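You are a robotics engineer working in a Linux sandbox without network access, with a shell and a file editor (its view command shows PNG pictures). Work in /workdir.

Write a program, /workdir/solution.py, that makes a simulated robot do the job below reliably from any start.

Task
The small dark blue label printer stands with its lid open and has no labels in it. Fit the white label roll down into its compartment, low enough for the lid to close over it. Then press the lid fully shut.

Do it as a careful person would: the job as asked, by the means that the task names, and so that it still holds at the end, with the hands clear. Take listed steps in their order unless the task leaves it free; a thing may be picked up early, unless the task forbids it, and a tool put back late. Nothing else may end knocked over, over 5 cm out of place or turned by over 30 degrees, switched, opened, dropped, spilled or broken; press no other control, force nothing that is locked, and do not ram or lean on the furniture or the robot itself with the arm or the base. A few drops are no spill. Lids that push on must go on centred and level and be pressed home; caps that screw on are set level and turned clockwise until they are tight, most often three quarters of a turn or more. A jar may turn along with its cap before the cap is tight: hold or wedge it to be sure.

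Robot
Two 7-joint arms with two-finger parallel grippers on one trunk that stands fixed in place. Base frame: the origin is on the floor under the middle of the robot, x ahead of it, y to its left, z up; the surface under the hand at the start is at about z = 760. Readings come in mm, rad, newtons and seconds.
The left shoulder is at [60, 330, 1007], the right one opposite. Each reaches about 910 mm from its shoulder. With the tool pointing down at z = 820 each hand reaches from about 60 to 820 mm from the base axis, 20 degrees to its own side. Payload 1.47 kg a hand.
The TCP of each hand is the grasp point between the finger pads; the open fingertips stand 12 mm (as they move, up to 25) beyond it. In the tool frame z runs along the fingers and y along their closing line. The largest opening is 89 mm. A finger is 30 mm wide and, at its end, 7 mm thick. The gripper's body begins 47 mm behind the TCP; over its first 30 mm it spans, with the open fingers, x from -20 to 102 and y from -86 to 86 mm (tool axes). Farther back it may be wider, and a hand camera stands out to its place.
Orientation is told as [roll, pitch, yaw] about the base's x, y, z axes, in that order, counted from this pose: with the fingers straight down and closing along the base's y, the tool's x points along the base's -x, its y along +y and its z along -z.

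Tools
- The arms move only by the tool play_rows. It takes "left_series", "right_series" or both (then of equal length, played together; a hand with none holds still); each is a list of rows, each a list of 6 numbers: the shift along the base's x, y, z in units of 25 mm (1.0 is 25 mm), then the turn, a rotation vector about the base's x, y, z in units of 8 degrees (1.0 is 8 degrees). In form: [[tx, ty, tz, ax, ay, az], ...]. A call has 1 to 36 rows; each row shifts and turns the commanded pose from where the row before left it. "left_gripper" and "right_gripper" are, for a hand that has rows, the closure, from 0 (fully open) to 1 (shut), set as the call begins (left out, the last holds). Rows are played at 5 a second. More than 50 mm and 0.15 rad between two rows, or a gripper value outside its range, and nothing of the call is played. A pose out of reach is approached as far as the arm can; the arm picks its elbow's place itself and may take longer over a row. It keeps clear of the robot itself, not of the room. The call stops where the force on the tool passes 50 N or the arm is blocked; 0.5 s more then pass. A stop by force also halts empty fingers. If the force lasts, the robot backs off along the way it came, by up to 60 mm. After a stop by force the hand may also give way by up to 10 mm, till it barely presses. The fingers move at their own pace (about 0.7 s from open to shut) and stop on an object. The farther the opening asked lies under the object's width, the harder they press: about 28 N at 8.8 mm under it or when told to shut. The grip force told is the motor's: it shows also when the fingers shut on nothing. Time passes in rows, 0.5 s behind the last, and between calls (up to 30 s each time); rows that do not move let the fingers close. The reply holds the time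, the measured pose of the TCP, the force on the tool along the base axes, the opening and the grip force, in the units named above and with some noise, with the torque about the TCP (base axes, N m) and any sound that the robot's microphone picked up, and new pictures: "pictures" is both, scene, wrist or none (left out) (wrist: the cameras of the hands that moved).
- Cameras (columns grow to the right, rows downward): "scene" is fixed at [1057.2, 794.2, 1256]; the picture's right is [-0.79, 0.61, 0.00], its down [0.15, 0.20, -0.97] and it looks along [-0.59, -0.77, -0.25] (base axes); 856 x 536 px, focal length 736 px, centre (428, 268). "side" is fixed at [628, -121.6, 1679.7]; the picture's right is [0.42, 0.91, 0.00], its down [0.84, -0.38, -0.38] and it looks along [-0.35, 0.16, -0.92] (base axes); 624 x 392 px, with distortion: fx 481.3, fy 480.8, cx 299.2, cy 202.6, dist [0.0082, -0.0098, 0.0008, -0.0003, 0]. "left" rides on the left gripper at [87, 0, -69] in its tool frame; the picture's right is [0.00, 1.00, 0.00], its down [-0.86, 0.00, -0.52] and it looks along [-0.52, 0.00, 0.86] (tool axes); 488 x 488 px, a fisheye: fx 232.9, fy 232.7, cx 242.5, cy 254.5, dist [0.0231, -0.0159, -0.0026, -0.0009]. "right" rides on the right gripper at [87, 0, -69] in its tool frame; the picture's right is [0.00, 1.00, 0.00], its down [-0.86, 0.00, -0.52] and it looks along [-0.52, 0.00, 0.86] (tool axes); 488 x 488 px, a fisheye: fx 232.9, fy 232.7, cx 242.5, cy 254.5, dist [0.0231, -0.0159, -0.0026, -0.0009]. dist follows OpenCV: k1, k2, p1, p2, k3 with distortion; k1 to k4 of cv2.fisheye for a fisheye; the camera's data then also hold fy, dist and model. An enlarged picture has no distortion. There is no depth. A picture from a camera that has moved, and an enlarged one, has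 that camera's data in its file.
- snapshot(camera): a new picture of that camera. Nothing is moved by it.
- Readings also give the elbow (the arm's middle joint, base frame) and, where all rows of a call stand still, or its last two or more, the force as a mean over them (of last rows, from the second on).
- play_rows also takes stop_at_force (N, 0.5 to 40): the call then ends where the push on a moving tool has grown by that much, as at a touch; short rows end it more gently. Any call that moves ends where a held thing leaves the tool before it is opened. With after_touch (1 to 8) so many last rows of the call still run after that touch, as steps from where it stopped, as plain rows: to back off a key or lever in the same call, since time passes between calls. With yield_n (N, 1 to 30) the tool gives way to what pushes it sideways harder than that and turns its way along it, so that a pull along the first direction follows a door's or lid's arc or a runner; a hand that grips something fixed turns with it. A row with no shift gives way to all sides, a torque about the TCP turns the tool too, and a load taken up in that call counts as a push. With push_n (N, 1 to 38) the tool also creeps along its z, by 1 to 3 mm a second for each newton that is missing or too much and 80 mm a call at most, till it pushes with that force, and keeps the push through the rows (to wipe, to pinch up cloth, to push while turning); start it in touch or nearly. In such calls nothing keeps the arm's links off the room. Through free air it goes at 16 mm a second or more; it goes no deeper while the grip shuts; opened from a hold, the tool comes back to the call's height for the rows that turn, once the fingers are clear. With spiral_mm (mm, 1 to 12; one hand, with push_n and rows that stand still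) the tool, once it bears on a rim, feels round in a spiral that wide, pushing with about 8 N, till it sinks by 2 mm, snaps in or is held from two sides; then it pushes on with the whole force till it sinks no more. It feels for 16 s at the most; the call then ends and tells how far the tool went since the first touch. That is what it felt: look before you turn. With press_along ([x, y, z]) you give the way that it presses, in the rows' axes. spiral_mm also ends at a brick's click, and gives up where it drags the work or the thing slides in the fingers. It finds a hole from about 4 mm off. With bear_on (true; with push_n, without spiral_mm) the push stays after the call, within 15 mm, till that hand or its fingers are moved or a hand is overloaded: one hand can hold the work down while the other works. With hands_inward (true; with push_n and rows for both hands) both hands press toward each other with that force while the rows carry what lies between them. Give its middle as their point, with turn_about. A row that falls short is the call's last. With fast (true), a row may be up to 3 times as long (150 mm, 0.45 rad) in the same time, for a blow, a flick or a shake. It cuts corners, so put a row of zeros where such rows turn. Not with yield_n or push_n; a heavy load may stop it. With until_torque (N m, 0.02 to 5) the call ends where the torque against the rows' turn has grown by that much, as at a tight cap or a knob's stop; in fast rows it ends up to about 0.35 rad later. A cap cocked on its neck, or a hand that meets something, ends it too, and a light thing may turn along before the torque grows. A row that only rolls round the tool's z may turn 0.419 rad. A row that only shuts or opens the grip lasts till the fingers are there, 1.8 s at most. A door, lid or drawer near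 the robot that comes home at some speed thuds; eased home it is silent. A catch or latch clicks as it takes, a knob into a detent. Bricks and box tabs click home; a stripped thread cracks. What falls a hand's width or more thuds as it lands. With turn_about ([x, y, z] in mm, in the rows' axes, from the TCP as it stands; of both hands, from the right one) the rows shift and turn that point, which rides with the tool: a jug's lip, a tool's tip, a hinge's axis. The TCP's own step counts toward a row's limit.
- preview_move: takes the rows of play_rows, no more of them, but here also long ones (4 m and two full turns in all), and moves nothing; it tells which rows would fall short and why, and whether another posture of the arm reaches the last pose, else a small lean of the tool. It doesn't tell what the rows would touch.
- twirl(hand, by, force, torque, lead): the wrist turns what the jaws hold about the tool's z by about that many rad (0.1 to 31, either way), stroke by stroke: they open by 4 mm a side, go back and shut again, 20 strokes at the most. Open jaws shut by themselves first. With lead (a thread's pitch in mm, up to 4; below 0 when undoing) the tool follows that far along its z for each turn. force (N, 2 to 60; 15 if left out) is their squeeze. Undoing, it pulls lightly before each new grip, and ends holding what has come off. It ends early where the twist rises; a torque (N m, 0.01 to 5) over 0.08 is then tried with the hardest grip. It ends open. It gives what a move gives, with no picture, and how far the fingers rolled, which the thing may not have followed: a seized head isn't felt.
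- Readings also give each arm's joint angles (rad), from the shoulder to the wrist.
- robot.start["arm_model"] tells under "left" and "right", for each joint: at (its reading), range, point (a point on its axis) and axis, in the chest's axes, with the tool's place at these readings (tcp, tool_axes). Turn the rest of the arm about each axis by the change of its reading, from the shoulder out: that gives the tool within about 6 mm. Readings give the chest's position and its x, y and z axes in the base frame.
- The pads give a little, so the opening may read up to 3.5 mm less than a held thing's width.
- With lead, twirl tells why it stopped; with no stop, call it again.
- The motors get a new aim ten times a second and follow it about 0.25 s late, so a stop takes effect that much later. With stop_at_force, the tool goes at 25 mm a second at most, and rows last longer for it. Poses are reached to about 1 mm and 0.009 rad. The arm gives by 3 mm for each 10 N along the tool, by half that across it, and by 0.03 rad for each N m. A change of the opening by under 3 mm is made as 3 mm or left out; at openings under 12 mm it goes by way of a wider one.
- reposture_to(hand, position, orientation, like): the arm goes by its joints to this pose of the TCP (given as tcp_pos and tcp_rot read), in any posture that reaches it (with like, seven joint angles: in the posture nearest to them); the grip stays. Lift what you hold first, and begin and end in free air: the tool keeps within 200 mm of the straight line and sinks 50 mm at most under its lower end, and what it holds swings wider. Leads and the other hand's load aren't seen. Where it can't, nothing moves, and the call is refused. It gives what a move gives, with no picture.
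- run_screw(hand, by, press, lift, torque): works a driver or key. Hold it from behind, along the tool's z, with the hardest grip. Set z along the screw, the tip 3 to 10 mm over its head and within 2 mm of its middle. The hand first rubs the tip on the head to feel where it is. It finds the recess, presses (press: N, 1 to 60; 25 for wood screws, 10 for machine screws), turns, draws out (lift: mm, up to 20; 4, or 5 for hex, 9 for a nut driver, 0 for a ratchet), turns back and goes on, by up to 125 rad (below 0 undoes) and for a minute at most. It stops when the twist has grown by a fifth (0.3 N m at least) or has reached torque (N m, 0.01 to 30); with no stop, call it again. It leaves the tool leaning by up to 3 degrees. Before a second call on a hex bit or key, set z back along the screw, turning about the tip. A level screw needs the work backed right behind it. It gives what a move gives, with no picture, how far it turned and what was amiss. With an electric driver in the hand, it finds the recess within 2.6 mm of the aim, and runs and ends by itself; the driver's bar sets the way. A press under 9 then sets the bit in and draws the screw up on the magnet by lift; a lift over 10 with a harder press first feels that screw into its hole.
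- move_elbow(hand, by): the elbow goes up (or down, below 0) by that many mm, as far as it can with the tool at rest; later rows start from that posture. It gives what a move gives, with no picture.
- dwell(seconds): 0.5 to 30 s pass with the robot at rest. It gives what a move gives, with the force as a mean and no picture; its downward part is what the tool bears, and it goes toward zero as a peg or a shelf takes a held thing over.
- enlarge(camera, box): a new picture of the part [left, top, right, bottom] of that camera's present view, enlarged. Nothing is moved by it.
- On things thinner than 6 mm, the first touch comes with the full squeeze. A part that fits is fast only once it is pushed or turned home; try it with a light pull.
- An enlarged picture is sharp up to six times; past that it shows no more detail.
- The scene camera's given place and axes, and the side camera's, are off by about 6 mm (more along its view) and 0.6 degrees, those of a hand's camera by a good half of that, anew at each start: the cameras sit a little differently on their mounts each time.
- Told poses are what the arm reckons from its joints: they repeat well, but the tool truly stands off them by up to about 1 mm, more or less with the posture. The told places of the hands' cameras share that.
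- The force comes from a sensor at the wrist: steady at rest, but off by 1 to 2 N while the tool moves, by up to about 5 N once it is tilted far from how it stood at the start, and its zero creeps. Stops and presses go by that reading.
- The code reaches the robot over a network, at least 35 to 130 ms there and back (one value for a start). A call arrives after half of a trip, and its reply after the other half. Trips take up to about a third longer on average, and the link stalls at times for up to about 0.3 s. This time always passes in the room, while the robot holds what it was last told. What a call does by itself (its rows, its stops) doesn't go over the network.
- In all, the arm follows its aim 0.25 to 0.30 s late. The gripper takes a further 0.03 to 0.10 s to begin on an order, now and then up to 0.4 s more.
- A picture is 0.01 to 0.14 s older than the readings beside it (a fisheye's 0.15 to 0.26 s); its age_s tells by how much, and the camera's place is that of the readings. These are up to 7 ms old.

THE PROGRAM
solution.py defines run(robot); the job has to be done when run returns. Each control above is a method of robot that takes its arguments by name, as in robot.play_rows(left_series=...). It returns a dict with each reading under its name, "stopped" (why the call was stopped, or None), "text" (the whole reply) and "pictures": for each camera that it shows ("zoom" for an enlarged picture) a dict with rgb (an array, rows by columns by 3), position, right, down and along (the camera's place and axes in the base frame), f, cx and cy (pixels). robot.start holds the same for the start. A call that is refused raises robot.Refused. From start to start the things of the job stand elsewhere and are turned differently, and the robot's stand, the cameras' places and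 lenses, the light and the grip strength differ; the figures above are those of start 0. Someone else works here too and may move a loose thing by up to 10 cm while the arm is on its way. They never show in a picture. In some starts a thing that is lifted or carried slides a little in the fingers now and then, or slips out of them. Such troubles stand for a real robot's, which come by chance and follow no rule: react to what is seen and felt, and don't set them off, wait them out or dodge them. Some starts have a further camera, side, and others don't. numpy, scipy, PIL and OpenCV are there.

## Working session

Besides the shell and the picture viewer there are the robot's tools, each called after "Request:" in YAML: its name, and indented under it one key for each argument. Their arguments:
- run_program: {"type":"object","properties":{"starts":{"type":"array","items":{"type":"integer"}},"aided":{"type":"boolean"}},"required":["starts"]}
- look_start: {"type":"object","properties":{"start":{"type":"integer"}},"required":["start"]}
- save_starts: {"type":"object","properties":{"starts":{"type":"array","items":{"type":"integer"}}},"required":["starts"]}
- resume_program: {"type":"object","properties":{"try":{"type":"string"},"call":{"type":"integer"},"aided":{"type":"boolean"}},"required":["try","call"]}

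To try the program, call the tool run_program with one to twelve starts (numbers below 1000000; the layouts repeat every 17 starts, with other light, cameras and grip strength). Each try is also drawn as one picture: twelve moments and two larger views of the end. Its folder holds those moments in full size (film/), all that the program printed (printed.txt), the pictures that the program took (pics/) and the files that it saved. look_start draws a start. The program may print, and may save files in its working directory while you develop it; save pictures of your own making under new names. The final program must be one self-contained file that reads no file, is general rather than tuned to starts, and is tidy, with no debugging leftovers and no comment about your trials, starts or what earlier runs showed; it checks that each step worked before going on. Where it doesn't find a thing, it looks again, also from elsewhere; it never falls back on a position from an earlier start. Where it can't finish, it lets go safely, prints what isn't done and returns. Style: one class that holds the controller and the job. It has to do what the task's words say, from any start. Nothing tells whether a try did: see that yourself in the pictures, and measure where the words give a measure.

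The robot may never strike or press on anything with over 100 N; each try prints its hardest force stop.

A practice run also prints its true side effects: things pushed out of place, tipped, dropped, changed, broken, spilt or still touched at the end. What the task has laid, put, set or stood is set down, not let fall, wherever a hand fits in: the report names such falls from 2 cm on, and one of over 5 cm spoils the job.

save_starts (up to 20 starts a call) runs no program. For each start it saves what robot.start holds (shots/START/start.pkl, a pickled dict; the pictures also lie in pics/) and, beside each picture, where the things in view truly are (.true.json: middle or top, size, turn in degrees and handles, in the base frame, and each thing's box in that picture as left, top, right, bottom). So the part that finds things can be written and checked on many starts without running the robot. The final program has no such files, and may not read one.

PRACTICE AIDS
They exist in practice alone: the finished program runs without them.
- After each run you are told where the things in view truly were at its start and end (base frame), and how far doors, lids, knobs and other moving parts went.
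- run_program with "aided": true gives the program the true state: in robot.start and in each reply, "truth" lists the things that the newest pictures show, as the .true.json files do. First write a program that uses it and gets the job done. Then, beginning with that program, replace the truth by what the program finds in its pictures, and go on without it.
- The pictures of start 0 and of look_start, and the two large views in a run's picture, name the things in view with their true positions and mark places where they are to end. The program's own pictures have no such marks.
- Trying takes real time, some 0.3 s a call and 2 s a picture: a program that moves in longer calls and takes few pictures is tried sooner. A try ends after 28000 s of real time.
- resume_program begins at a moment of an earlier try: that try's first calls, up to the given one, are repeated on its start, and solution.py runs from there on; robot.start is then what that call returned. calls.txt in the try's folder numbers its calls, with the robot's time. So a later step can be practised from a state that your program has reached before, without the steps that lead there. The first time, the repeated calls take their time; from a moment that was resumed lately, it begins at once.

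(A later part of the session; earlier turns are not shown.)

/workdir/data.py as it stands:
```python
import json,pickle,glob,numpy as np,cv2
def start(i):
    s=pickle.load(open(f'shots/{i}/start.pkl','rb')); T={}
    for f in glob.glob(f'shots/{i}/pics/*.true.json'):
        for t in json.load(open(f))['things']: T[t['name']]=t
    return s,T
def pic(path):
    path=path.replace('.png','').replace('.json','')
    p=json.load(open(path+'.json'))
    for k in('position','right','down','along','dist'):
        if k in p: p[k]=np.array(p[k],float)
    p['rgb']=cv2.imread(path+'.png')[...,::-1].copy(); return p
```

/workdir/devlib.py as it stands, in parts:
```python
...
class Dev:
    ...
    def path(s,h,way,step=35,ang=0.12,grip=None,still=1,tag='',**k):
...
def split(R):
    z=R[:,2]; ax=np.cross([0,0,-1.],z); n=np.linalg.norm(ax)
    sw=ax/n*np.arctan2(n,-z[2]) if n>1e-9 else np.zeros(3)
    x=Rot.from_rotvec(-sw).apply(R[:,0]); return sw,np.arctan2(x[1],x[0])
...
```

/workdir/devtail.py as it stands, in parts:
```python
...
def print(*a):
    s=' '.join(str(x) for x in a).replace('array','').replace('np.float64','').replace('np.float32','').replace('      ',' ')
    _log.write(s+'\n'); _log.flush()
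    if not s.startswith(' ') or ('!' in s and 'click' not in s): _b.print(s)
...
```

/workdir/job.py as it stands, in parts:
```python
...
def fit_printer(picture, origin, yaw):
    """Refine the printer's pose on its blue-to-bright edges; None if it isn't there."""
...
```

```bash
cd /workdir && cat job.py
```

```text
"""Lay the label roll into the open label printer and press the printer's lid shut.

The roll stands taller than its bay is deep, so it has to go in on its side: it is gripped with
the hand tilted one way and lowered with the hand tilted the other way. Lengths are in mm and
angles in degrees. The printer's frame has its origin on the desk under the middle of the bay,
with x toward the label tray and z up.
"""
import itertools

import cv2
import numpy as np
from scipy.optimize import least_squares
from scipy.spatial.transform import Rotation

UP = np.array([0.0, 0.0, 1.0])
DESK_Z = 760.0
DESK_AREA = np.array([[250.0, -550.0], [1050.0, 550.0]])
CLUTTER_HEIGHT = 80.0          # things on the desk that the hand passes over are lower than this

ROLL_RADIUS, ROLL_LENGTH, CORE_RADIUS = 23.7, 57.0, 9.5

BAY_FLOOR, BAY_RIM, BAY_HALF = 15.0, 70.0, np.array([45.5, 43.0])
PRINTER_MIDDLE = np.array([45.0, 0.0, 50.0])
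LAMP = np.array([84.0, -39.5, 61.0])
HINGE = np.array([-61.0, 0.0, 72.0])
LID_OPEN = 105.0
LID_PRESS_POINT = np.array([41.0, 0.0, 88.5])
PRINTER_SOLIDS = [((-57, -55, 0), (-45, 55, 70)), ((45, -55, 0), (112, 55, 70)),
                  ((-57, -55, 0), (57, -43, 70)), ((-57, 43, 0), (57, 55, 70)),
                  ((-57, -55, 0), (57, 55, 15))]
LID_SOLID = ((0, -55, -2), (135, 55, 28))       # from the hinge, in the axes of the shut lid

HANDS = ('left', 'right')
MAX_OPENING = 89.0
FINGERTIP = 25.0               # shut fingers end this far beyond the TCP
MAX_REACH = 632.0              # shoulder to wrist centre
CAMERA_MOUNT = np.array([87.0, 0.0, -69.0])
PLACE_TILT = 30.0              # the most that the hand can tilt with its fingers in the bay
PLACE_LEAN = 10.0              # keeps the rear knuckle off the open lid


# ---------------------------------------------------------------------------------- geometry

def unit(v):
    return v / np.linalg.norm(v, axis=-1, keepdims=True)


def turn(axis, angle):
    return Rotation.from_euler(axis, angle, degrees=True).as_matrix()


def bearing(v):
    return np.degrees(np.arctan2(v[1], v[0]))


def elevation(v):
    return np.degrees(np.arctan2(v[2], np.hypot(v[0], v[1])))


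def direction(heading, rise):
    return (turn('z', heading) @ turn('y', -rise))[:, 0]


def wrap(angle):
    return (angle + 180) % 360 - 180


def aim(heading, tilt):
    """Tool axes with the camera toward the heading and the fingers tilted from down to there."""
    return turn('z', heading) @ turn('y', -tilt) @ np.diag([1.0, -1.0, -1.0])


def grid(low, high, spacing):
    """Points that fill a box, its corners included."""
    ticks = [np.linspace(a, b, int(np.ceil(abs(b - a) / spacing)) + 1) for a, b in zip(low, high)]
    return np.stack(np.meshgrid(*ticks, indexing='ij'), -1).reshape(-1, len(ticks))


def box_distance(points, low, high):
    gap = np.maximum(np.subtract(low, points), np.subtract(points, high))
    return np.linalg.norm(np.maximum(gap, 0), axis=-1) + np.minimum(gap.max(-1), 0)


def hand_points(opening):
    """Points in the tool frame that fill the fingers, the gripper's body, camera and wrist."""
    w = opening / 2
    finger = np.vstack([grid((-15, w, 16), (15, w + 7, 23), 10),
                        grid((-15, w, -18), (15, w + 14, 16), 10),
                        grid((-15, w, -45), (15, w + 24, -26), 20),
                        grid((-15, w, -65), (15, w + 50, -55), 30)])
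    return np.vstack([finger, finger * [1, -1, 1],
                      grid((-38, -51, -150), (38, 51, -47), 26),
                      grid((-54, -20, -125), (-54, 20, -88), 20),
                      grid((50, -14, -95), (102, 14, -60), 28),
                      grid((-45, -45, -300), (45, 45, -180), 45)])


def printer_parts():
    """The printer's blue body, front and tray, each as convex corners and a rounding radius."""
    def corners(*spans):
        return np.array(list(itertools.product(*spans)))

    front = corners((59.2, 111.0), (-53.7, 53.7), (1.0, 67.9))
    front[[5, 7], 2] = 51.0
    return [(corners((-53.6, 54.7), (-51.2, 51.2), (7.7, 66.6)), 3.4), (front, 1.0),
            (corners((112.0, 228.1), (-40.2, 40.2), (0.0, 0.5)), 0.0)]


# ---------------------------------------------------------------------------------- pictures

def camera_axes(picture):
    return np.column_stack([picture['right'], picture['down'], picture['along']])


def distort(picture, angle):
    """Distance from the picture's centre, in focal lengths, of a ray at this angle (rad)."""
    k = picture.get('dist')
    if picture.get('model') == 'fisheye':
        return angle * np.polyval([k[3], k[2], k[1], k[0], 1], angle ** 2)
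    radius = np.tan(np.minimum(angle, 1.1))
    return radius if k is None else radius * np.polyval([k[1], k[0], 1], radius ** 2)


def project(picture, points):
    d = (points - picture['position']) @ camera_axes(picture)
    across = np.hypot(d[..., 0], d[..., 1]) + 1e-9
    scale = distort(picture, np.minimum(np.arctan2(across, d[..., 2]), 1.5)) / across
    focal = [picture['f'], picture.get('fy', picture['f'])]
    return d[..., :2] * scale[..., None] * focal + [picture['cx'] - 0.5, picture['cy'] - 0.5]


def rays(picture, pixels):
    focal = [picture['f'], picture.get('fy', picture['f'])]
    d = (pixels - np.array([picture['cx'] - 0.5, picture['cy'] - 0.5])) / focal
    radius = np.linalg.norm(d, axis=-1, keepdims=True) + 1e-9
    angles = np.linspace(0, 1.5 if picture.get('model') == 'fisheye' else 1.1, 2000)
    angle = np.interp(radius, distort(picture, angles), angles)
    return np.concatenate([d / radius * np.sin(angle), np.cos(angle)], -1) @ camera_axes(picture).T


def sample(picture, image, points, outside=0.0):
    """The image's values where the picture shows these points (an array of 2 or 3 dimensions)."""
    pixels = project(picture, points).astype(np.float32)
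    values = cv2.remap(image, pixels if pixels.ndim == 3 else pixels[None], None,
                       cv2.INTER_LINEAR, borderValue=(outside,) * 3)
    return values if pixels.ndim == 3 else values[0]


def tints(picture):
    """Log ratios of red and of blue to green, and log brightness, all 0 for the grey desk."""
    if 'tints' not in picture:
        log = np.log(cv2.GaussianBlur(picture['rgb'].astype(np.float32), (0, 0), 0.7) + 8)
        red, green, blue = cv2.split(log)
        image = np.dstack([red - green, blue - green, green])
        grey = image[(green > np.percentile(green, 60)) & (green < 5.5)]
        picture['tints'] = image - np.median(grey if len(grey) else image[0], axis=0)
    return picture['tints']


def guess_printer(pictures):
    """The printer's rough origin and yaw, by matching its plan to what is blue on the desk."""
    cell, margin = 5.0, 200.0
    x, y = np.meshgrid(*[np.arange(a, b, cell) for a, b in DESK_AREA.T], indexing='ij')
    u, v = np.meshgrid(*[np.arange(-margin, margin + 1, cell)] * 2, indexing='ij')
    maps = []
    for height in (60.0, 0.0):
        plane = np.dstack([x, y, np.full_like(x, DESK_Z + height)])
        blue = [np.clip((tints(p)[..., 1] - tints(p)[..., 0] - 0.12) / 0.15, 0, 1) for p in pictures]
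        maps.append(np.mean([sample(p, b, plane) for p, b in zip(pictures, blue)], axis=0))
    best = (-np.inf,)
    for yaw in range(-180, 180, 5):
        plan = np.dstack([u, v]) @ turn('z', yaw)[:2, :2] + PRINTER_MIDDLE[:2]
        body = box_distance(plan, (-57, -55), (112, 55))
        tray = box_distance(plan, (112, -40), (228, 40))
        bay = box_distance(plan, -BAY_HALF, BAY_HALF)
        templates = [((body < 0) & (bay > 0), (body > 0) & (body < 30) & (tray > 20)),
                     (tray < 0, (tray > 0) & (tray < 30) & (body > 20))]
        score = sum(cv2.filter2D(m, -1, inner / inner.sum() - ring / ring.sum(),
                                 borderType=cv2.BORDER_CONSTANT)
                    for m, (inner, ring) in zip(maps, templates))
        i = np.unravel_index(score.argmax(), score.shape)
        best = max(best, (score[i], x[i], y[i], yaw))
    score, x, y, yaw = best
    if score < 0.3:
        return None
    return np.array([x, y, DESK_Z]) - turn('z', yaw) @ (PRINTER_MIDDLE * [1, 1, 0]), yaw


def printer_outline(eye, origin, yaw):
    """Points on the printer's outline as seen from the eye, with their outward normals."""
    pieces = []
    for corners, radius in printer_parts():
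        corners = corners @ turn('z', yaw).T + origin - eye
        points, normals, planes = [], [], []
        for a, b in itertools.permutations(corners, 2):
            normal = unit(np.cross(a, b))
            if (corners @ normal).max() < 1e-6:
                planes.append(normal)
                for along in np.arange(4, np.linalg.norm(b - a) - 4, 3):
                    points.append(a + unit(b - a) * along + normal * radius)
                    normals.append(normal)
        pieces.append((np.hstack([points, normals]), np.array(planes), radius))
    outline = []
    for k, (rows, _, _) in enumerate(pieces):
        for _, planes, radius in pieces[:k] + pieces[k + 1:]:
            rows = rows[(rows[:, :3] @ planes.T).max(1) > radius + 2]
        outline.append(rows)
    outline = np.vstack(outline)
    return outline[:, :3] + eye, outline[:, 3:]


def fit_printer(picture, origin, yaw):
    """Refine the printer's pose on its blue-to-bright edges; None if it isn't there."""
    eye, gap = picture['position'], 6
    for reach in (18, 12, 6, 3, 3):
        points, normals = printer_outline(eye, origin, yaw)
        step = 0.5 * np.linalg.norm(points - eye, axis=1) / picture['f']
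        half = int(reach / np.median(step)) + gap + 2
        offsets = np.arange(-half, half + 1) * step[:, None]
        strips = sample(picture, tints(picture),
                        points[:, None] + offsets[..., None] * normals[:, None])
        blue, light = strips[..., 1] - strips[..., 0], np.exp(strips[..., 2])
        inner, outer = np.s_[:, :-2 * gap], np.s_[:, 2 * gap:]
        edge = (blue[inner] > 0.18) & (blue[inner] > blue[outer] + 0.15) \
            & (light[outer] > 1.2 * light[inner])
        slope = np.gradient(light, axis=1)[:, gap:-gap] * edge
        found = slope.max(1) > 0
        if found.sum() < 0.3 * len(points):
            return None
        peak = np.maximum(slope - 0.6 * slope.max(1, keepdims=True), 0)[found]
        miss = (peak * offsets[found, gap:-gap]).sum(1) / peak.sum(1)
        spin = np.radians(np.cross(points - origin, normals)[:, 2])
        jacobian = np.column_stack([normals, spin])[found]
        fit = least_squares(lambda q: jacobian @ q - miss, np.zeros(4), lambda q: jacobian,
                            loss='cauchy', f_scale=reach / 5)
        origin, yaw = origin + fit.x[:3], yaw + fit.x[3]
    # The long sides alone would also agree with a printer that stands farther along them.
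    agrees = np.zeros(len(found))
    agrees[found] = np.abs(fit.fun) < 1.5
    lengthwise = (normals @ direction(yaw, 0)) ** 2
    share = min(np.average(agrees, weights=weights) for weights in (lengthwise, 1 - lengthwise))
    print('      fit_printer', origin.round(1), round(yaw, 1), [round(np.average(agrees, weights=w), 2) for w in (lengthwise, 1 - lengthwise)])  # DEV
    return (origin, yaw) if share > 0.35 and abs(origin[2] - DESK_Z) < 25 else None


def yellow_patches(picture):
    """The outlines of the pale yellow patches and of their grey cores, as rays."""
    def pale(image, limit):
        red, blue, light = cv2.split(image)
        mask = (blue < limit) & (blue > -0.5) & (np.abs(red - 0.03) < 0.08) & (light > -1.9)
        return mask.astype(np.uint8)

    def outlines(mask):
        found = cv2.findContours(mask, cv2.RETR_EXTERNAL, cv2.CHAIN_APPROX_NONE)[0]
        return sorted(found, key=cv2.contourArea, reverse=True)

    def without_slivers(mask, radius):
        disc = cv2.getStructuringElement(cv2.MORPH_ELLIPSE, (2 * int(radius) + 1,) * 2)
        return cv2.morphologyEx(mask, cv2.MORPH_OPEN, disc)

    image = tints(picture)
    rough = without_slivers(pale(image, -0.13), 1)
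    for patch in outlines(rough):
        x, y, width, height = cv2.boundingRect(patch)
        if not 12 < max(width, height) < 200:
            continue
        corner = np.maximum([x - 4, y - 4], 0)
        window = np.s_[corner[1]:y + height + 4, corner[0]:x + width + 4]
        level = np.percentile(image[window][rough[window] > 0, 1], 25)
        zoom = 200 // max(width, height)
        close = cv2.resize(image[window], None, fx=zoom, fy=zoom)
        yellow = pale(close, level / 2)
        face = cv2.drawContours(np.zeros_like(yellow), outlines(yellow)[:1], -1, 1, -1)
        face = without_slivers(face, 0.3 * cv2.distanceTransform(np.pad(face, 1), cv2.DIST_L2, 3).max())
        if not face.any() or np.mean(close[face > 0, 1] < -0.5) > 0.1:
            continue
        cores = [c for c in outlines(face & ~yellow)[:1] if 0.04 < cv2.contourArea(c) / face.sum() < 0.3]
        rim, *core = [rays(picture, (c[::len(c) // 80 + 1, 0] + 0.5) / zoom - 0.5 + corner)
                      for c in outlines(face)[:1] + cores]
        yield rim, core[0] if core else None


def fit_face(picture, rim, core, basis, slack):
    """Fit an end face of the roll to a patch; gives its middle, its normal and the misfit.

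    The normal is expected along the basis' first axis; slack tells by how many degrees it may
    well be tipped toward the second and the third.
    """
    focal, bleed = picture['f'], 0.3
    size = np.linalg.norm(rim[:, None] - rim, axis=-1).max() / 2
    noise = 0.5 + 0.015 * size * focal

    def normal_of(q):
        return unit(basis @ [1, q[3], q[4]])

    def off_circle(q, outline, radius):
        centre, normal = q[:3], normal_of(q)
        shear = (normal @ centre) * np.eye(3) - np.outer(centre, normal)
        slope = outline @ (shear.T @ shear - radius ** 2 * np.outer(normal, normal))
        pixels = focal * (slope * outline).sum(1) / (2 * np.linalg.norm(slope, axis=1))
        return (pixels - bleed) / noise

    def residuals(q):
        parts = [off_circle(q, rim, ROLL_RADIUS), np.degrees(q[3:5]) / slack, [q[5] - CORE_RADIUS]]
        return np.concatenate(parts + ([] if core is None else [off_circle(q, core, q[5])]))

    fit = least_squares(residuals, np.r_[unit(rim.mean(0)) * ROLL_RADIUS / size, 0, 0, CORE_RADIUS],
                        loss='soft_l1', x_scale=[1, 1, 1, 0.03, 0.03, 1], max_nfev=40)
    return picture['position'] + fit.x[:3], normal_of(fit.x), np.mean(np.abs(fit.fun[:len(rim)]))


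def spot_rolls(picture):
    """What may be the roll at rest, as (doubt, centre, axis out of the seen face), best first."""
    eye, rolls = picture['position'], []
    for rim, core in yellow_patches(picture):
        sight = unit(rim.mean(0))
        per_height = sight / min(sight[2], -0.05)
        roughly = per_height * (DESK_Z + 45 - eye[2])
        distance = np.linalg.norm(roughly)
        width = np.linalg.norm(rim[:, None] - rim, axis=-1).max() * distance
        if box_distance((eye + roughly)[:2], *DESK_AREA) > 0 or not 33 < width < 80:
< truncated lines 323-562 >
...is = near[0]
            if off < 60:
                break
        return centre, axis

    def measure_held_roll(self, picture, held):
        """The roll's centre and axis in the tool frame, or None if its face isn't seen there."""
        position, axes = self.pose()
        centre, axis = held
        basis = axes @ np.column_stack([axis, [0, 1, 0], np.cross(axis, [0, 1, 0])])
        for rim, core in yellow_patches(picture):
            if np.linalg.norm(rim - rim.mean(0), axis=1).max() < 0.1:
                continue
            face, normal, misfit = fit_face(picture, rim, core, basis, (0.3, 10))
            seen = (face - normal * ROLL_LENGTH / 2 - position) @ axes
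            print('      held', seen.round(1), (normal @ axes).round(2), round(misfit, 2), core is not None)  # DEV
            if misfit < 1 and np.linalg.norm(seen - centre) < 35:
                return seen, unit(normal @ axes * [1, 0, 1])
        return None

    def bay_contents(self, picture):
        """The points of the bay's mouth, 2 mm apart, that look white and those that look yellow."""
        mouth = grid((*(2 - BAY_HALF), BAY_RIM), (*(BAY_HALF - 2), BAY_RIM), 2)
        _, blue, light = sample(picture, tints(picture), self.on_printer(mouth)).T
        bright = (light > -0.7) & (blue < 0.1)
        return mouth[bright & (blue > -0.13)], mouth[bright & (blue <= -0.13)]

    def clutter_at(self, points):
        """1 for the points that look dark from every side, and so may lie inside something."""
        return np.min([sample(view, darkness(view), points, 1.0) for view in self.views], axis=0)

    def lamp_is_green(self, picture):
        """The printer's lamp lights once the lid is latched over a roll."""
        patch = self.on_printer(grid(LAMP - [12, 10, 0], LAMP + [12, 10, 0], 0.7))
        red, blue, light = sample(picture, tints(picture), patch).T
        lit = (light > -0.5) & (red < -0.08) & (red + blue < -0.12)
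        print('      lamp', lit.sum())  # DEV
        return lit.sum() >= 5

    # ------------------------------------------------------------------ picking the roll up

    def plan_grasp(self, centre, axis):
        """The best grasp as (hand, position, axes, opening).

        It goes across the roll. A lying roll that is hemmed in is taken by its ends instead.
        """
        if axis[2] > 0.7:
            point = centre + 8 * UP
            depth = 18
            options = [(self.printer[1] + heading, tilt, 2 * ROLL_RADIUS, abs(tilt - 45) / 10)
                       for heading in range(0, 360, 15) for tilt in (35, 45, 55)]
        else:
            point, depth = centre, 14
            options = [(bearing(axis) + heading, tilt, 2 * ROLL_RADIUS, abs(tilt + 10) / 10)
                       for heading in (0, 180) for tilt in (-28, -15, 0, 15, 28)]
            options += [(bearing(axis) + heading, tilt, ROLL_LENGTH, 9 + abs(tilt) / 10)
                        for heading in (90, 270) for tilt in (-30, 0, 30)]
        plans = []
        for (heading, tilt, span, cost), slack in itertools.product(options, (28, 13)):
            axes = aim(heading, tilt)
            position = point - depth * axes[:, 2]
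            points = position + hand_points(span + slack) @ axes.T
            gap = self.gap_to_printer(points)
            if gap < 2:
                continue
            low = points[points[:, 2] < DESK_Z + CLUTTER_HEIGHT + 20]
            cost += max(18 - gap, 0) / 2 + (28 - slack) / 12
            cost += self.clutter_at(low) @ np.maximum(DESK_Z + CLUTTER_HEIGHT - low[:, 2], 0) / 100
            cost += sum(15 * np.exp(-np.linalg.norm(p - position) / 60) * (a[:, 1] @ axes[:, 1]) ** 8
                        for p, a in self.bad_grasps)
            for hand in HANDS:
                twist = abs(wrap(heading - self.arm_bearing(position, axes, hand)))
                stretch = max(self.stretch(position + lift * UP, axes, hand) for lift in (0, 120))
                if twist < 160 and stretch < MAX_REACH:
                    awkward = (twist / 90) ** 2 + (0 if hand == self.hand else 12)
                    plans.append((cost + awkward, hand, position, axes, span + slack))
        if not plans:
            raise RuntimeError('the label roll lies where neither hand can grip it')
        p = min(plans, key=lambda plan: plan[0]); print('      grasp cost %.1f' % p[0], p[1], p[2].round(), round(bearing(p[3][:, 0])), round(elevation(p[3][:, 0])), p[4])  # DEV
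        return min(plans, key=lambda plan: plan[0])[1:]

    def sees_face(self, centre, axis):
        """Whether an end face of a roll there is turned enough toward the hand's camera."""
        position, axes = self.pose()
        to_camera = position + axes @ CAMERA_MOUNT - centre
        return abs(to_camera @ axis) - ROLL_LENGTH / 2 > 0.25 * np.linalg.norm(to_camera)

    def approach(self, centre, axis):
        """Hover over the roll, after it if it was moved; gives the grasp and the roll, or None."""
        for _ in range(4):
            hand, position, axes, opening = self.plan_grasp(centre, axis)
            self.use_hand(hand)
            self.grip(opening)
            if not self.travel(position + 75 * UP, axes):
                self.bad_grasps.append((position, axes))
                return None
            if not self.sees_face(centre, axis):
                return position, axes, centre, axis
            near = [roll[1:] for roll in spot_rolls(self.look())
                    if np.linalg.norm(roll[1] - centre) < 150]
            print('      near', centre.round(1), [(c.round(1), a.round(2)) for c, a in near])  # DEV
            if not near:
                return None
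            moved, same_way = near[0][0] - centre, abs(near[0][1] @ axis) > 0.99
            centre, axis = near[0]
            if np.linalg.norm(moved) < 10 and same_way:
                return position + moved, axes, centre, axis
        return None

    def pick_up(self, centre, axis):
        """Grip the roll; gives its centre and axis in the tool frame, or None if that failed."""
        found = self.approach(centre, axis)
        if found is None:
            return None
        position, axes, centre, axis = found
        opening, held = self.reading('width'), None
        self.follow([(position + 70 * UP, axes)])
        self.follow([(position, axes)], step=5, stop_at_force=5)
        if self.pose()[0][2] > position[2] + 5:
            self.bad_grasps.append((position, axes))
        else:
            held = (centre - position) @ axes, axis @ axes * np.copysign(1, axis @ axes @ [1, 0, -1])
            if self.sees_face(centre, axis):
                seen = self.measure_held_roll(self.look(), held)
                held = seen if seen and np.linalg.norm(seen[0] - held[0]) < 11 else None
        if held:
            self.grip(0)
            if self.holds_roll():
                self.grasp = position, axes
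                return held[0] * [1, 0, 1], held[1]
            self.grip(opening)
        self.follow([(position + 75 * UP, axes)], step=20)
        return None

    def set_aside(self):
        """Set the held roll down on a free spot beside the printer, as it stood or lay."""
        def unfit(spot):
            around = spot + grid((-70, -70, 10), (70, 70, 10), 14)
            return self.clutter_at(around).mean() + np.linalg.norm(spot - self.shoulder()) / 3000

        spot = min(self.on_printer([(x, y, 0) for x in (50, 100, 150) for y in (-140, 140)]), key=unfit)
        axes = aim(bearing(spot - self.shoulder()), elevation(self.grasp[1][:, 0]))
        position = np.r_[spot[:2], self.grasp[0][2]]
        if self.travel(position + 40 * UP, axes):
            self.follow([(position - 35 * UP, axes)], step=4, stop_at_force=4)
            self.grip(self.reading('width') + 14)
            self.shift(90 * UP, step=20)

    def free_from_bay(self, top, upright):
        """A roll that stands or leans in the bay: draw it to the middle, or lift it out from there."""
        middle = self.on_printer([0, 0, BAY_FLOOR + ROLL_LENGTH])
        self.use_hand_above(middle)
        axes = aim(self.printer[1], 0)
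        centred = upright and abs(top[1]) < 4
        position = self.on_printer(top) + FINGERTIP * UP
        self.grip(60 if centred else 20)
        if not self.travel(position + 45 * UP, axes):
            return
        self.follow([(position - 14 * UP, axes)], step=2, stop_at_force=3)
        print('      bay touch', (self.pose()[0] - position).round(1), centred)  # DEV
        if centred:
            self.grasp = self.pose()
            self.grip(0)
        else:
            self.shift((middle - position) * [1, 1, 0], step=2, push_n=5)
        self.shift(80 * UP, step=15)
        if self.holds_roll():
            self.set_aside()

    # ------------------------------------------------------------------ laying it in

    def plan_placing(self, held):
        """The hand's pose with the roll on the bay's floor, as flat as can be and across the bay."""
        centre, axis = held
        rise = np.degrees(np.arctan2(-axis[2], axis[0]))
        tilt = np.clip(-rise, -PLACE_TILT, PLACE_TILT)
        slant = np.radians(rise + tilt)
        if abs(slant) > 0.7 or abs(axis[1]) > 0.5:
            return None
        height = BAY_FLOOR + ROLL_RADIUS * np.cos(slant) + ROLL_LENGTH / 2 * abs(np.sin(slant))
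        poses = []
        for side in (1, -1):
            axes = turn('z', self.printer[1]) @ turn('y', PLACE_LEAN) @ aim(90 * side, tilt)
            target = self.on_printer([-2, -10 * side * np.sin(slant), height])
            position = target - axes @ centre
            if abs(wrap(bearing(axes[:, 0]) - self.arm_bearing(position, axes))) < 160:
                poses.append((position, axes))
        return min(poses, key=lambda pose: self.stretch(*pose))

    def lay_in(self, held):
        """Carry the roll to the bay and set it down there, unless it is lost on the way."""
        for _ in range(6):
            placing = self.plan_placing(held)
            if placing is None:
                break
            above = turn('z', self.printer[1]) @ [7, 0, 72]
            arrived = self.travel(placing[0] + above, placing[1])
            if not self.holds_roll():
                return
            if not arrived:
                continue
            # The roll and the printer in one picture: the camera's own error drops out.
            picture = self.look()
            centre, axis = self.measure_held_roll(picture, held) or held
            held = centre * [1, 0, 1], axis
            measured = fit_printer(picture, *self.printer)
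            if measured is None:
                self.survey_printer()
                continue
            self.printer = measured[0] - centre[1] * self.pose()[1][:, 1], measured[1]
            position, axes = self.plan_placing(held) or placing
            if np.linalg.norm(position - placing[0]) > 15 or self.plan_placing(held) is None:
                continue
            self.follow([(position + above, axes)], step=10)
            self.follow([(position - above / 4, axes)], step=3, stop_at_force=4)
            print('      contact', (self.pose()[0] - position).round(1), self.reading('wrist_force'))  # DEV
            seated = self.pose()[0][2] < position[2] + 10
            if seated and self.holds_roll():
                self.grip(2 * ROLL_RADIUS + 6)
            self.follow([(position + above, axes)], step=12)
            if not self.holds_roll():
                return
        self.set_aside()

    def load_roll(self):
        pictures = list(self.views)
        self.printer = guess_printer(pictures)
        guesses = [roll for picture in pictures for roll in spot_rolls(picture)]
        on_right = guesses and min(guesses, key=lambda roll: roll[0])[1][1] < 0
        self.use_hand('right' if on_right else 'left')
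        for _ in range(10):
            picture = self.survey_printer()
            white, yellow = self.bay_contents(picture)
            print('      bay', len(white), len(yellow), yellow.mean(0) if len(yellow) else '')  # DEV
            if len(white) > 300 and len(yellow) < 0.4 * len(white):
                return
            if len(yellow) > 120:
                self.free_from_bay(yellow.mean(0), upright=len(yellow) > 300)
            else:
                held = self.pick_up(*self.find_roll(pictures + [picture]))
                if held:
                    self.lay_in(held)
            pictures = []
        raise RuntimeError('the label roll could not be laid into its bay')

    # ------------------------------------------------------------------ shutting the lid

    def press_lid(self, force):
        """Sweep the lid forward with the shut fingers, then press it down by its front."""
        press = self.on_printer(LID_PRESS_POINT) + FINGERTIP * UP
        self.use_hand_above(self.on_printer(LID_PRESS_POINT))
        facing = bearing(press - self.shoulder())
        heading = min(self.printer[1] + np.array([90, -90]), key=lambda h: abs(wrap(h - facing)))
        axes = aim(heading, 0)
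        arc = [HINGE + 104 * direction(0, angle) for angle in range(120, 20, -19)]
        way = [(self.on_printer(tip) + FINGERTIP * UP, axes)
               for tip in [HINGE + [-72, 0, 150], HINGE + [-70, 0, 100]] + arc]
        self.grip(0)
        if not self.travel(*way[0]):
            return
        if self.follow(way[1:] + [(press + 20 * UP, axes)], step=6, stop_at_force=12):
            self.follow([(press - 19 * UP, axes)], step=2, stop_at_force=5)
            print('      lid touch', (self.pose()[0] - press).round(1), 'click' in self.state['text'])  # DEV
            if self.state['stopped'] and self.pose()[0][2] < press[2] + 16:
                self.play([[0.0] * 6] * 8, push_n=force)
                print('      lid push', (self.pose()[0] - press).round(1), 'click' in self.state['text'])  # DEV
        self.shift(70 * UP, step=20)

    def shut_lid(self):
        for force in (22, 38, 38):
            self.press_lid(force)
            picture = self.look_down_from(self.on_printer(LAMP + [-10, 15, 220]))
            if self.lamp_is_green(picture):
                return
            self.printer = guess_printer([picture]) or self.printer
            self.printer = fit_printer(picture, *self.printer) or self.printer
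            if self.lamp_is_green(picture):
                return
        raise RuntimeError("the printer's lamp does not show the lid latched")

    def run(self):
        left_to_do = 'the roll is not loaded and the lid is not shut'
        try:
            self.load_roll()
            left_to_do = 'the lid is not shut'
            self.shut_lid()
            print('Done: the roll lies in its bay and the lid is latched.')
        except (RuntimeError, self.robot.Refused) as trouble:
            print(f'Not done: {left_to_do} ({trouble}).')
            if self.hand and self.holds_roll():
                self.set_aside()


def run(robot):
    LabelRollJob(robot).run()
```

```bash
cd /workdir && cat mk.sh fault.py devtail.py tmp/scen.py; cat tmp/t3.py; ls runs | tail -30
```

```text
#!/bin/bash
# dev build: job.py with DEV prints (+ optional extra file); "final" strips them
if [ "$1" = final ]; then grep -v '# DEV' job.py > solution.py; else cat job.py devtail.py $@ > solution.py; fi
python3 -m py_compile solution.py

# ---- practice-only accident harness (never part of the final program)
LAYOUT={(561,22):0,(581,173):1,(824,130):2,(685,253):3,(632,190):4,(512,128):5,(671,194):6,(515,165):7,(607,152):8,(649,133):9,(584,132):10,(715,85):11,(794,155):12,(695,151):13,(602,65):14,(745,73):15,(740,101):16}
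class Fault(LabelRollJob):
    def __init__(s,robot):
        super().__init__(robot); s.T={t['name']:t for t in robot.start['truth']}
        c=s.T['label roll']['centre']; s.layout=LAYOUT[min(LAYOUT,key=lambda k:np.hypot(k[0]-c[0],k[1]-c[1]))]
        s.todo=list(SCEN.get(s.layout,[])); print('layout',s.layout,s.todo)
    def call(s,tool,**k):
        r=super().call(tool,**k)
        for t in r.get('truth',[]): s.T[t['name']]=t
        return r
    def tell(s,tag):
        s.look_around(); t=s.T['label roll']; print(tag,s.state['clock'],t['centre'],'tilt',t.get('tilt'),'yaw',t.get('yaw'))
    def follow(s,way,step=35,**k):
        if s.todo and s.todo[0][0]=='slip' and len(way)>3 and s.holds_roll():
            f=s.todo.pop(0)[1]; way=[s.pose()]+list(way)
            L=np.cumsum([0]+[np.linalg.norm(b[0]-a[0]) for a,b in zip(way,way[1:])]); i=min(np.searchsorted(L,f*L[-1]),len(way)-1)
            u=(f*L[-1]-L[i-1])/max(L[i]-L[i-1],1e-6); mid=(way[i-1][0]*(1-u)+way[i][0]*u,way[i][1])
            super().follow(way[1:i]+[mid]); print('drop at',s.pose()[0].round())
            super().follow(way[i:i+1] if u<.99 and f>.2 else [mid],**{s.hand+'_gripper':.38}); s.grip(0); s.tell('fell'); return False
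        return super().follow(way,step,**k)
    def lay_in(s,held):
        if s.todo and s.todo[0][0]=='put':
            _,x,y,z,heading,tilt=s.todo.pop(0); p=s.on_printer(np.array([x,y,z],float))
            Q=aim(heading,tilt); q=p-Q@held[0]
            s.travel(q+80*UP,Q); s.follow([(q-15*UP,Q)],step=4,stop_at_force=4); s.grip(54); s.shift(100*UP,step=20); s.tell('put'); return
        super().lay_in(held); s.tell('after lay_in')
    def find_roll(s,pictures):
        c,a=super().find_roll(pictures); print('found',s.state['clock'],c.round(),a.round(2))
        if s.todo and s.todo[0][0]=='moved': c=c+np.r_[s.todo.pop(0)[1:],0]
        return c,a
def run(robot): Fault(robot).run()

np.set_printoptions(precision=1, suppress=True, linewidth=200)
import builtins as _b
_log=open('dev.log','w')
def print(*a):
    s=' '.join(str(x) for x in a).replace('array','').replace('np.float64','').replace('np.float32','').replace('      ',' ')
    _log.write(s+'\n'); _log.flush()
    if not s.startswith(' ') or ('!' in s and 'click' not in s): _b.print(s)
_call = LabelRollJob.call
def _logged(self, tool, **k):
    r = _call(self, tool, **k)
    ex = [l[:120] for l in r.get('text','').split('\n') if ('stopped' in l or 'reach' in l or 'heard' in l or 'slip' in l) and 'as much as was asked' not in l]
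    if ex: print('  !', r.get('clock'), ex)
    return r
LabelRollJob.call = _logged
SCEN={13:[('slip',.1)],6:[('slip',.3)],12:[('slip',.5)],9:[('slip',.7)],1:[('slip',.85)],11:[('slip',1.)]}
import sys,glob,re,io,contextlib; sys.path.insert(0,'.')
import numpy as np,job
from data import *
np.set_printoptions(precision=1,suppress=True,linewidth=200)
rng=np.random.default_rng(0); bad=0; n=0
for d in sorted(glob.glob('runs/01[01]_*')):
    L=int(d.split('start')[1])%17; b=np.array(start(L)[1]['label printer roll bay']['top'])-[0,0,15]
    f=sorted(glob.glob(d+'/pics/*left.png'))[5]; p=pic(f)
    print(d[5:],end=''); g=job.fit_printer(p,b+0.,0.)
    for off in [(25,0),(-25,0),(45,0),(-45,0),(80,0),(-80,0),(0,25),(0,-25),(0,-60),(0,60)]+list(rng.uniform(-70,70,(6,2))):
        o=io.StringIO()
        with contextlib.redirect_stdout(o): h=job.fit_printer(p,b+np.r_[off,0],0.)
        n+=1
        if h and np.linalg.norm(h[0]-g[0])>2: bad+=1; print('   WRONG',off,o.getvalue().strip())
print(bad,n)
008_start13
008_start3
008_start4
009_start0
009_start13
009_start3
010_start18
010_start19
010_start20
010_start21
010_start22
010_start23
010_start24
010_start25
011_start1034
011_start2051
011_start26
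011_start27
011_start28
011_start29
011_start3077
011_start31
011_start32
011_start33
012_start1
012_start11
012_start12
012_start13
012_start6
012_start9
```

```bash
cd /workdir && sed -n 318,565p job.py
```

```text
        roughly = per_height * (DESK_Z + 45 - eye[2])
        distance = np.linalg.norm(roughly)
        width = np.linalg.norm(rim[:, None] - rim, axis=-1).max() * distance
        if box_distance((eye + roughly)[:2], *DESK_AREA) > 0 or not 33 < width < 80:
            continue
        back, readings = bearing(-sight), []
        for heading, rise, slack, oddness in [(0, 90, (1, 1), 0), (back - 35, 0, (90, 1), 0.2),
                                              (back + 35, 0, (90, 1), 0.2)]:
            basis = turn('z', heading) @ turn('y', -rise)
            face, axis, misfit = fit_face(picture, rim, core, basis, slack)
            centre = face - axis * ROLL_LENGTH / 2
            too_high = centre[2] - DESK_Z - (ROLL_LENGTH / 2 if rise else ROLL_RADIUS)
            doubt = oddness + 2 * misfit + abs(too_high) / (6 + 0.06 * (eye[2] - DESK_Z)) \
                + abs(elevation(axis) - rise) / 15 + (0.5 if core is None else 0)
            # From afar the desk's height tells the distance better than the face's size does.
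            centre -= per_height * too_high / (1 + (230 / distance) ** 4)
            readings.append((doubt, centre, direction(bearing(axis), rise)))
        rolls.append(min(readings, key=lambda roll: roll[0]))
    return sorted((roll for roll in rolls if roll[0] < 4), key=lambda roll: roll[0])


def darkness(picture):
    """1 on and beside what is dark, and where the gripper hides the view; else 0."""
    if 'darkness' not in picture:
        dark = (tints(picture)[..., 2] < -0.9).astype(np.float32)
        if picture.get('model') == 'fisheye':
            dark[int(0.78 * len(dark)):] = 1
        picture['darkness'] = cv2.dilate(dark, np.ones((7, 7), np.uint8))
    return picture['darkness']


# ---------------------------------------------------------------------------------- the job

class LabelRollJob:
    """Drives one hand at a time while the other is parked."""

    def __init__(self, robot):
        self.robot = robot
        self.state = robot.start
        self.hand = None
        self.printer = None        # its origin and yaw
        self.grasp = None          # the pose in which the roll was picked up
        self.bad_grasps = []       # poses that ran into something
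        self.views = list(robot.start['pictures'].values())

    # ------------------------------------------------------------------ controller

    def call(self, tool, **arguments):
        reply = getattr(self.robot, tool)(**arguments)
        if 'left_tcp_pos' in reply:
            self.state = reply
        return reply

    def reading(self, name):
        return self.state[f'{self.hand}_{name}']

    def pose(self):
        turned = Rotation.from_euler('xyz', self.reading('tcp_rot')).as_matrix()
        return np.array(self.reading('tcp_pos')), turned @ np.diag([-1.0, 1.0, -1.0])

    def play(self, rows, **options):
        return self.call('play_rows', **{f'{self.hand}_series': rows}, **options)

    def grip(self, opening):
        self.play([[0.0] * 6] * 3, **{f'{self.hand}_gripper': 1 - opening / MAX_OPENING})

    def holds_roll(self):
        return 2 * ROLL_RADIUS - 5 < self.reading('width') < ROLL_LENGTH + 3 \
            and self.reading('gripper_force') > 8

    def follow(self, way, step=35, **options):
        """Move through the poses in steps of at most that length; True if the hand got there."""
        position, axes = self.pose()
        moves = []
        for goal, goal_axes in way:
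            shift = goal - position
            spin = Rotation.from_matrix(goal_axes @ axes.T).as_rotvec(degrees=True)
            count = int(max(np.linalg.norm(shift) / step, np.linalg.norm(spin) / 8)) + 1
            row = (np.r_[shift / 25, spin / 8] / count).tolist()
            moves += [(row, position + shift * (k + 1) / count) for k in range(count)]
            position, axes = goal, goal_axes
        for first in range(0, len(moves), 36):
            rows, places = zip(*moves[first:first + 36])
            reply = self.play(list(rows), **options)
            if reply['stopped'] or np.linalg.norm(self.pose()[0] - places[-1]) > 8:
                return False
        return True

    def shift(self, by, **options):
        position, axes = self.pose()
        return self.follow([(position + by, axes)], **options)

    def shoulder(self, hand=None):
        in_chest = self.robot.start['arm_model'][hand or self.hand]['point'][0]
        return np.array(self.state['chest position']) + in_chest @ np.array(self.state['chest axes'])

    def arm_bearing(self, position, axes, hand=None):
        return bearing(position - 247 * axes[:, 2] - self.shoulder(hand))

    def stretch(self, position, axes, hand=None):
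        """The distance from the shoulder to the wrist's centre in this pose of the tool."""
        along = axes[:, 2]
        flange = position - 247 * along - self.shoulder(hand)
        return np.linalg.norm(flange - 76 * unit(flange - along * (flange @ along)))

    def on_printer(self, points):
        origin, yaw = self.printer
        return origin + np.asarray(points, float) @ turn('z', yaw).T

    def gap_to_printer(self, points):
        if self.printer is None:
            return np.inf
        origin, yaw = self.printer
        local = (points - origin) @ turn('z', yaw)
        lid = box_distance((local - HINGE) @ turn('y', -LID_OPEN), *LID_SOLID)
        return min(lid.min(), *(box_distance(local, *solid).min() for solid in PRINTER_SOLIDS))

    def in_free_air(self, position, axes):
        """Whether the hand and its load are well above the desk and clear of the printer."""
        points = hand_points(self.reading('width'))
        if self.holds_roll():
            points = np.vstack([points, grid((-28, -24, -10), (28, 24, 50), 20)])
        points = position + points @ axes.T
        return points[:, 2].min() > DESK_Z + CLUTTER_HEIGHT and self.gap_to_printer(points) > 12

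    def crossing(self, start, goal):
        """Poses from the start to the goal that turn the hand the way its last joint allows."""
        wound = np.degrees(self.reading('joint angles')[6]) * (1 if self.hand == 'left' else -1)
        ends = []
        for (position, axes), twist in ((start, wound), (goal, 0)):
            tilt = unit(np.cross(axes[:, 2], UP) + 1e-9) * np.radians(90 + elevation(axes[:, 2]))
            heading = bearing(Rotation.from_rotvec(-tilt).apply(axes[:, 0]))
            near = self.arm_bearing(position, axes) + twist
            ends.append(np.r_[position, tilt, near + wrap(heading - near)])
        change = ends[1] - ends[0]
        swing = np.degrees(np.linalg.norm(change[3:6])) + abs(change[6])
        count = int(max(np.linalg.norm(change[:3]) / 33, swing / 7.8)) + 2
        return [(q[:3], Rotation.from_rotvec(q[3:6]).as_matrix() @ aim(q[6], 0))
                for q in np.linspace(*ends, count)]

    def travel(self, position, axes):
        """Go to a pose: up as far as needed, across and down; True if the hand got there."""
        ends = [self.pose(), (position, axes)]
        lowest = min(end[0][2] for end in ends)
        for height in np.arange(lowest, max(lowest, DESK_Z + 320) + 1, 20):
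            way = self.crossing(*[(np.r_[p[:2], max(p[2], height)], a) for p, a in ends])
            if all(self.in_free_air(*pose) for pose in way):
                break
        return self.follow(way + [(position, axes)])

    def use_hand(self, hand):
        """Work with this hand from now on, with the other one parked by its shoulder."""
        if hand != self.hand:
            self.hand, side = ('right', -1) if hand == 'left' else ('left', 1)
            parked = self.travel(self.shoulder() + [240, 0, 143], aim(-140 * side, 0))
            self.hand = hand
            if not parked:
                raise RuntimeError('the idle hand could not be moved out of the way')

    def use_hand_above(self, point):
        """Change hands if this one can't work above the point with its fingers straight down."""
        if self.stretch(point + 100 * UP, aim(0, 0)) > MAX_REACH:
            self.use_hand(min(HANDS, key=lambda hand: np.linalg.norm(point - self.shoulder(hand))))

    # ------------------------------------------------------------------ looking

    def look(self):
        self.call('dwell', seconds=0.5)
        return self.call('snapshot', camera=self.hand)['pictures'][self.hand]

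    def look_around(self):
        """New pictures from the cameras that don't ride on a hand."""
        fixed = [name for name in self.robot.start['pictures'] if name not in HANDS]
        return [self.call('snapshot', camera=name)['pictures'][name] for name in fixed]

    def look_down_from(self, eye):
        """A picture with the hand's camera at this place, or as near to it as the arm gets."""
        heading = bearing(eye - self.shoulder())
        for back in range(0, 600, 20):
            axes = aim(heading, min(35 + back / 6, 55))
            position = eye - back * direction(heading, 0) - axes @ CAMERA_MOUNT
            while not self.in_free_air(position, axes):
                position += 15 * UP
            if self.stretch(position, axes) < MAX_REACH - 10:
                break
        self.travel(position, axes)
        if self.reading('width') < 2 * ROLL_RADIUS - 5:
            self.grip(MAX_OPENING)
        self.views = self.views[-7:] + [self.look()]
        return self.views[-1]

    def search_places(self):
        """Places above the desk from which all of it is seen, the nearest first."""
        places = grid((480, -260, DESK_Z + 330), (800, 260, DESK_Z + 330), 320)
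        return sorted(places, key=lambda place: np.linalg.norm(place - self.pose()[0]))

    def survey_printer(self):
        """Measure where the printer stands from above it, and return that picture."""
        places = self.search_places()
        for _ in range(len(places) + 3):
            if self.printer is None:
                self.printer = guess_printer([self.look_down_from(places.pop(0))])
            else:
                picture = self.look_down_from(self.on_printer([20, 0, 370]))
                expected, guess = self.printer, guess_printer([picture])
                measured = guess and fit_printer(picture, *guess)
                self.printer = measured or guess or guess_printer(self.look_around())
                if measured and np.linalg.norm(measured[0] - expected[0]) < 70:
                    # The camera judges heights no better than the desk's height is known.
                    self.printer[0][2] = (measured[0][2] + DESK_Z) / 2
                    return picture
            if not places:
                break
        raise RuntimeError('the printer was not found')

    def find_roll(self, pictures):
        """The roll's centre and axis, confirmed from close by; the search begins in the pictures."""
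        places, mistaken = self.search_places(), []
        while True:
            guesses = sorted((roll for picture in pictures for roll in spot_rolls(picture)),
                             key=lambda roll: roll[0])
            for _, centre, axis in guesses:
                if any(np.linalg.norm(centre - place) < 30 for place in mistaken):
                    continue
                roll = self.confirm_roll(centre, axis)
                if roll:
                    return roll
                mistaken.append(centre)
            if not places:
                raise RuntimeError('the label roll was not found')
            pictures = [self.look_down_from(places.pop(0))]
            if len(places) % 3 == 2:
                pictures += self.look_around()

    def confirm_roll(self, centre, axis):
        for _ in range(2):
            eye = centre + 220 * UP + 150 * axis * [1, 1, 0]
            near = [roll for roll in spot_rolls(self.look_down_from(eye))
                    if roll[0] < 2.5 and np.linalg.norm(roll[1] - centre) < 180]
            print('      confirm', centre.round(), [(round(d, 1), c.round(1), a.round(2)) for d, c, a in near])  # DEV
            if not near:
                return None
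            off = np.linalg.norm(near[0][1] - centre)
            _, centre, axis = near[0]
            if off < 60:
                break
        return centre, axis
```

```bash
cd /workdir && cat > tmp/t4.py <<'EOF'
import sys,glob,re,io,contextlib; sys.path.insert(0,'.')
import numpy as np,job
from data import *
np.set_printoptions(precision=1,suppress=True,linewidth=200)
rng=np.random.default_rng(0); bad=0; n=0; bad2=0; none=0
for d in sorted(glob.glob('runs/01[01]_*')):
    L=int(d.split('start')[1])%17; b=np.array(start(L)[1]['label printer roll bay']['top'])-[0,0,15]
    f=sorted(glob.glob(d+'/pics/*left.png'))[5]; p=pic(f)
    o=io.StringIO()
    with contextlib.redirect_stdout(o): g=job.fit_printer(p,b+0.,0.)
    for off in [(15,0),(20,0),(25,0),(-25,0),(45,0),(-45,0),(80,0),(-80,0),(0,25),(0,-25),(0,-60),(0,60)]+list(rng.uniform(-70,70,(6,2))):
        o=io.StringIO()
        with contextlib.redirect_stdout(o):
            h=job.fit_printer(p,b+np.r_[off,0],0.)
            h2=h and job.fit_printer(p,*h)
        n+=1
        none+= h is None
        if h and np.linalg.norm(h[0]-g[0])>2: bad+=1
        if h2 and np.linalg.norm(h2[0]-g[0])>2: bad2+=1; print('   WRONG',d,off,o.getvalue().strip())
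print(bad,bad2,none,n)
EOF
python3 tmp/t4.py
```

```text
28 0 138 324
```

```bash
cd /workdir && sed -i 's/for reach in (18, 12, 6, 3, 3):/for reach in (18, 18, 18, 12, 6, 3, 3):/' job.py && python3 tmp/t4.py
```

```text
2 0 129 324
```

```bash
cd /workdir && sed -i 's/if h and np.linalg.norm(h\[0\]-g\[0\])>2: bad+=1/if h and np.linalg.norm(h[0]-g[0])>2: bad+=1; print(d,off,o.getvalue())/' tmp/t4.py && python3 tmp/t4.py
cat > tmp/scen.py <<'EOF'
SCEN={1:[('slip',.85)],5:[('slip',.8)],7:[('slip',.9)],10:[('slip',.75)],8:[('slip',.95)],0:[]}
EOF
./mk.sh fault.py tmp/scen.py
```

```text
runs/011_start32 [67.5 10. ]       fit_printer [572.2 -83.  757.1] -0.5 [np.float64(0.47), np.float64(0.6)]
      fit_printer [563.3 -81.1 760.7] -0.5 [np.float64(0.8), np.float64(0.72)]

runs/011_start32 [67.  12.6]       fit_printer [572.2 -83.  757.1] -0.5 [np.float64(0.47), np.float64(0.6)]
      fit_printer [563.3 -81.1 760.7] -0.5 [np.float64(0.8), np.float64(0.72)]

2 0 129 324
```

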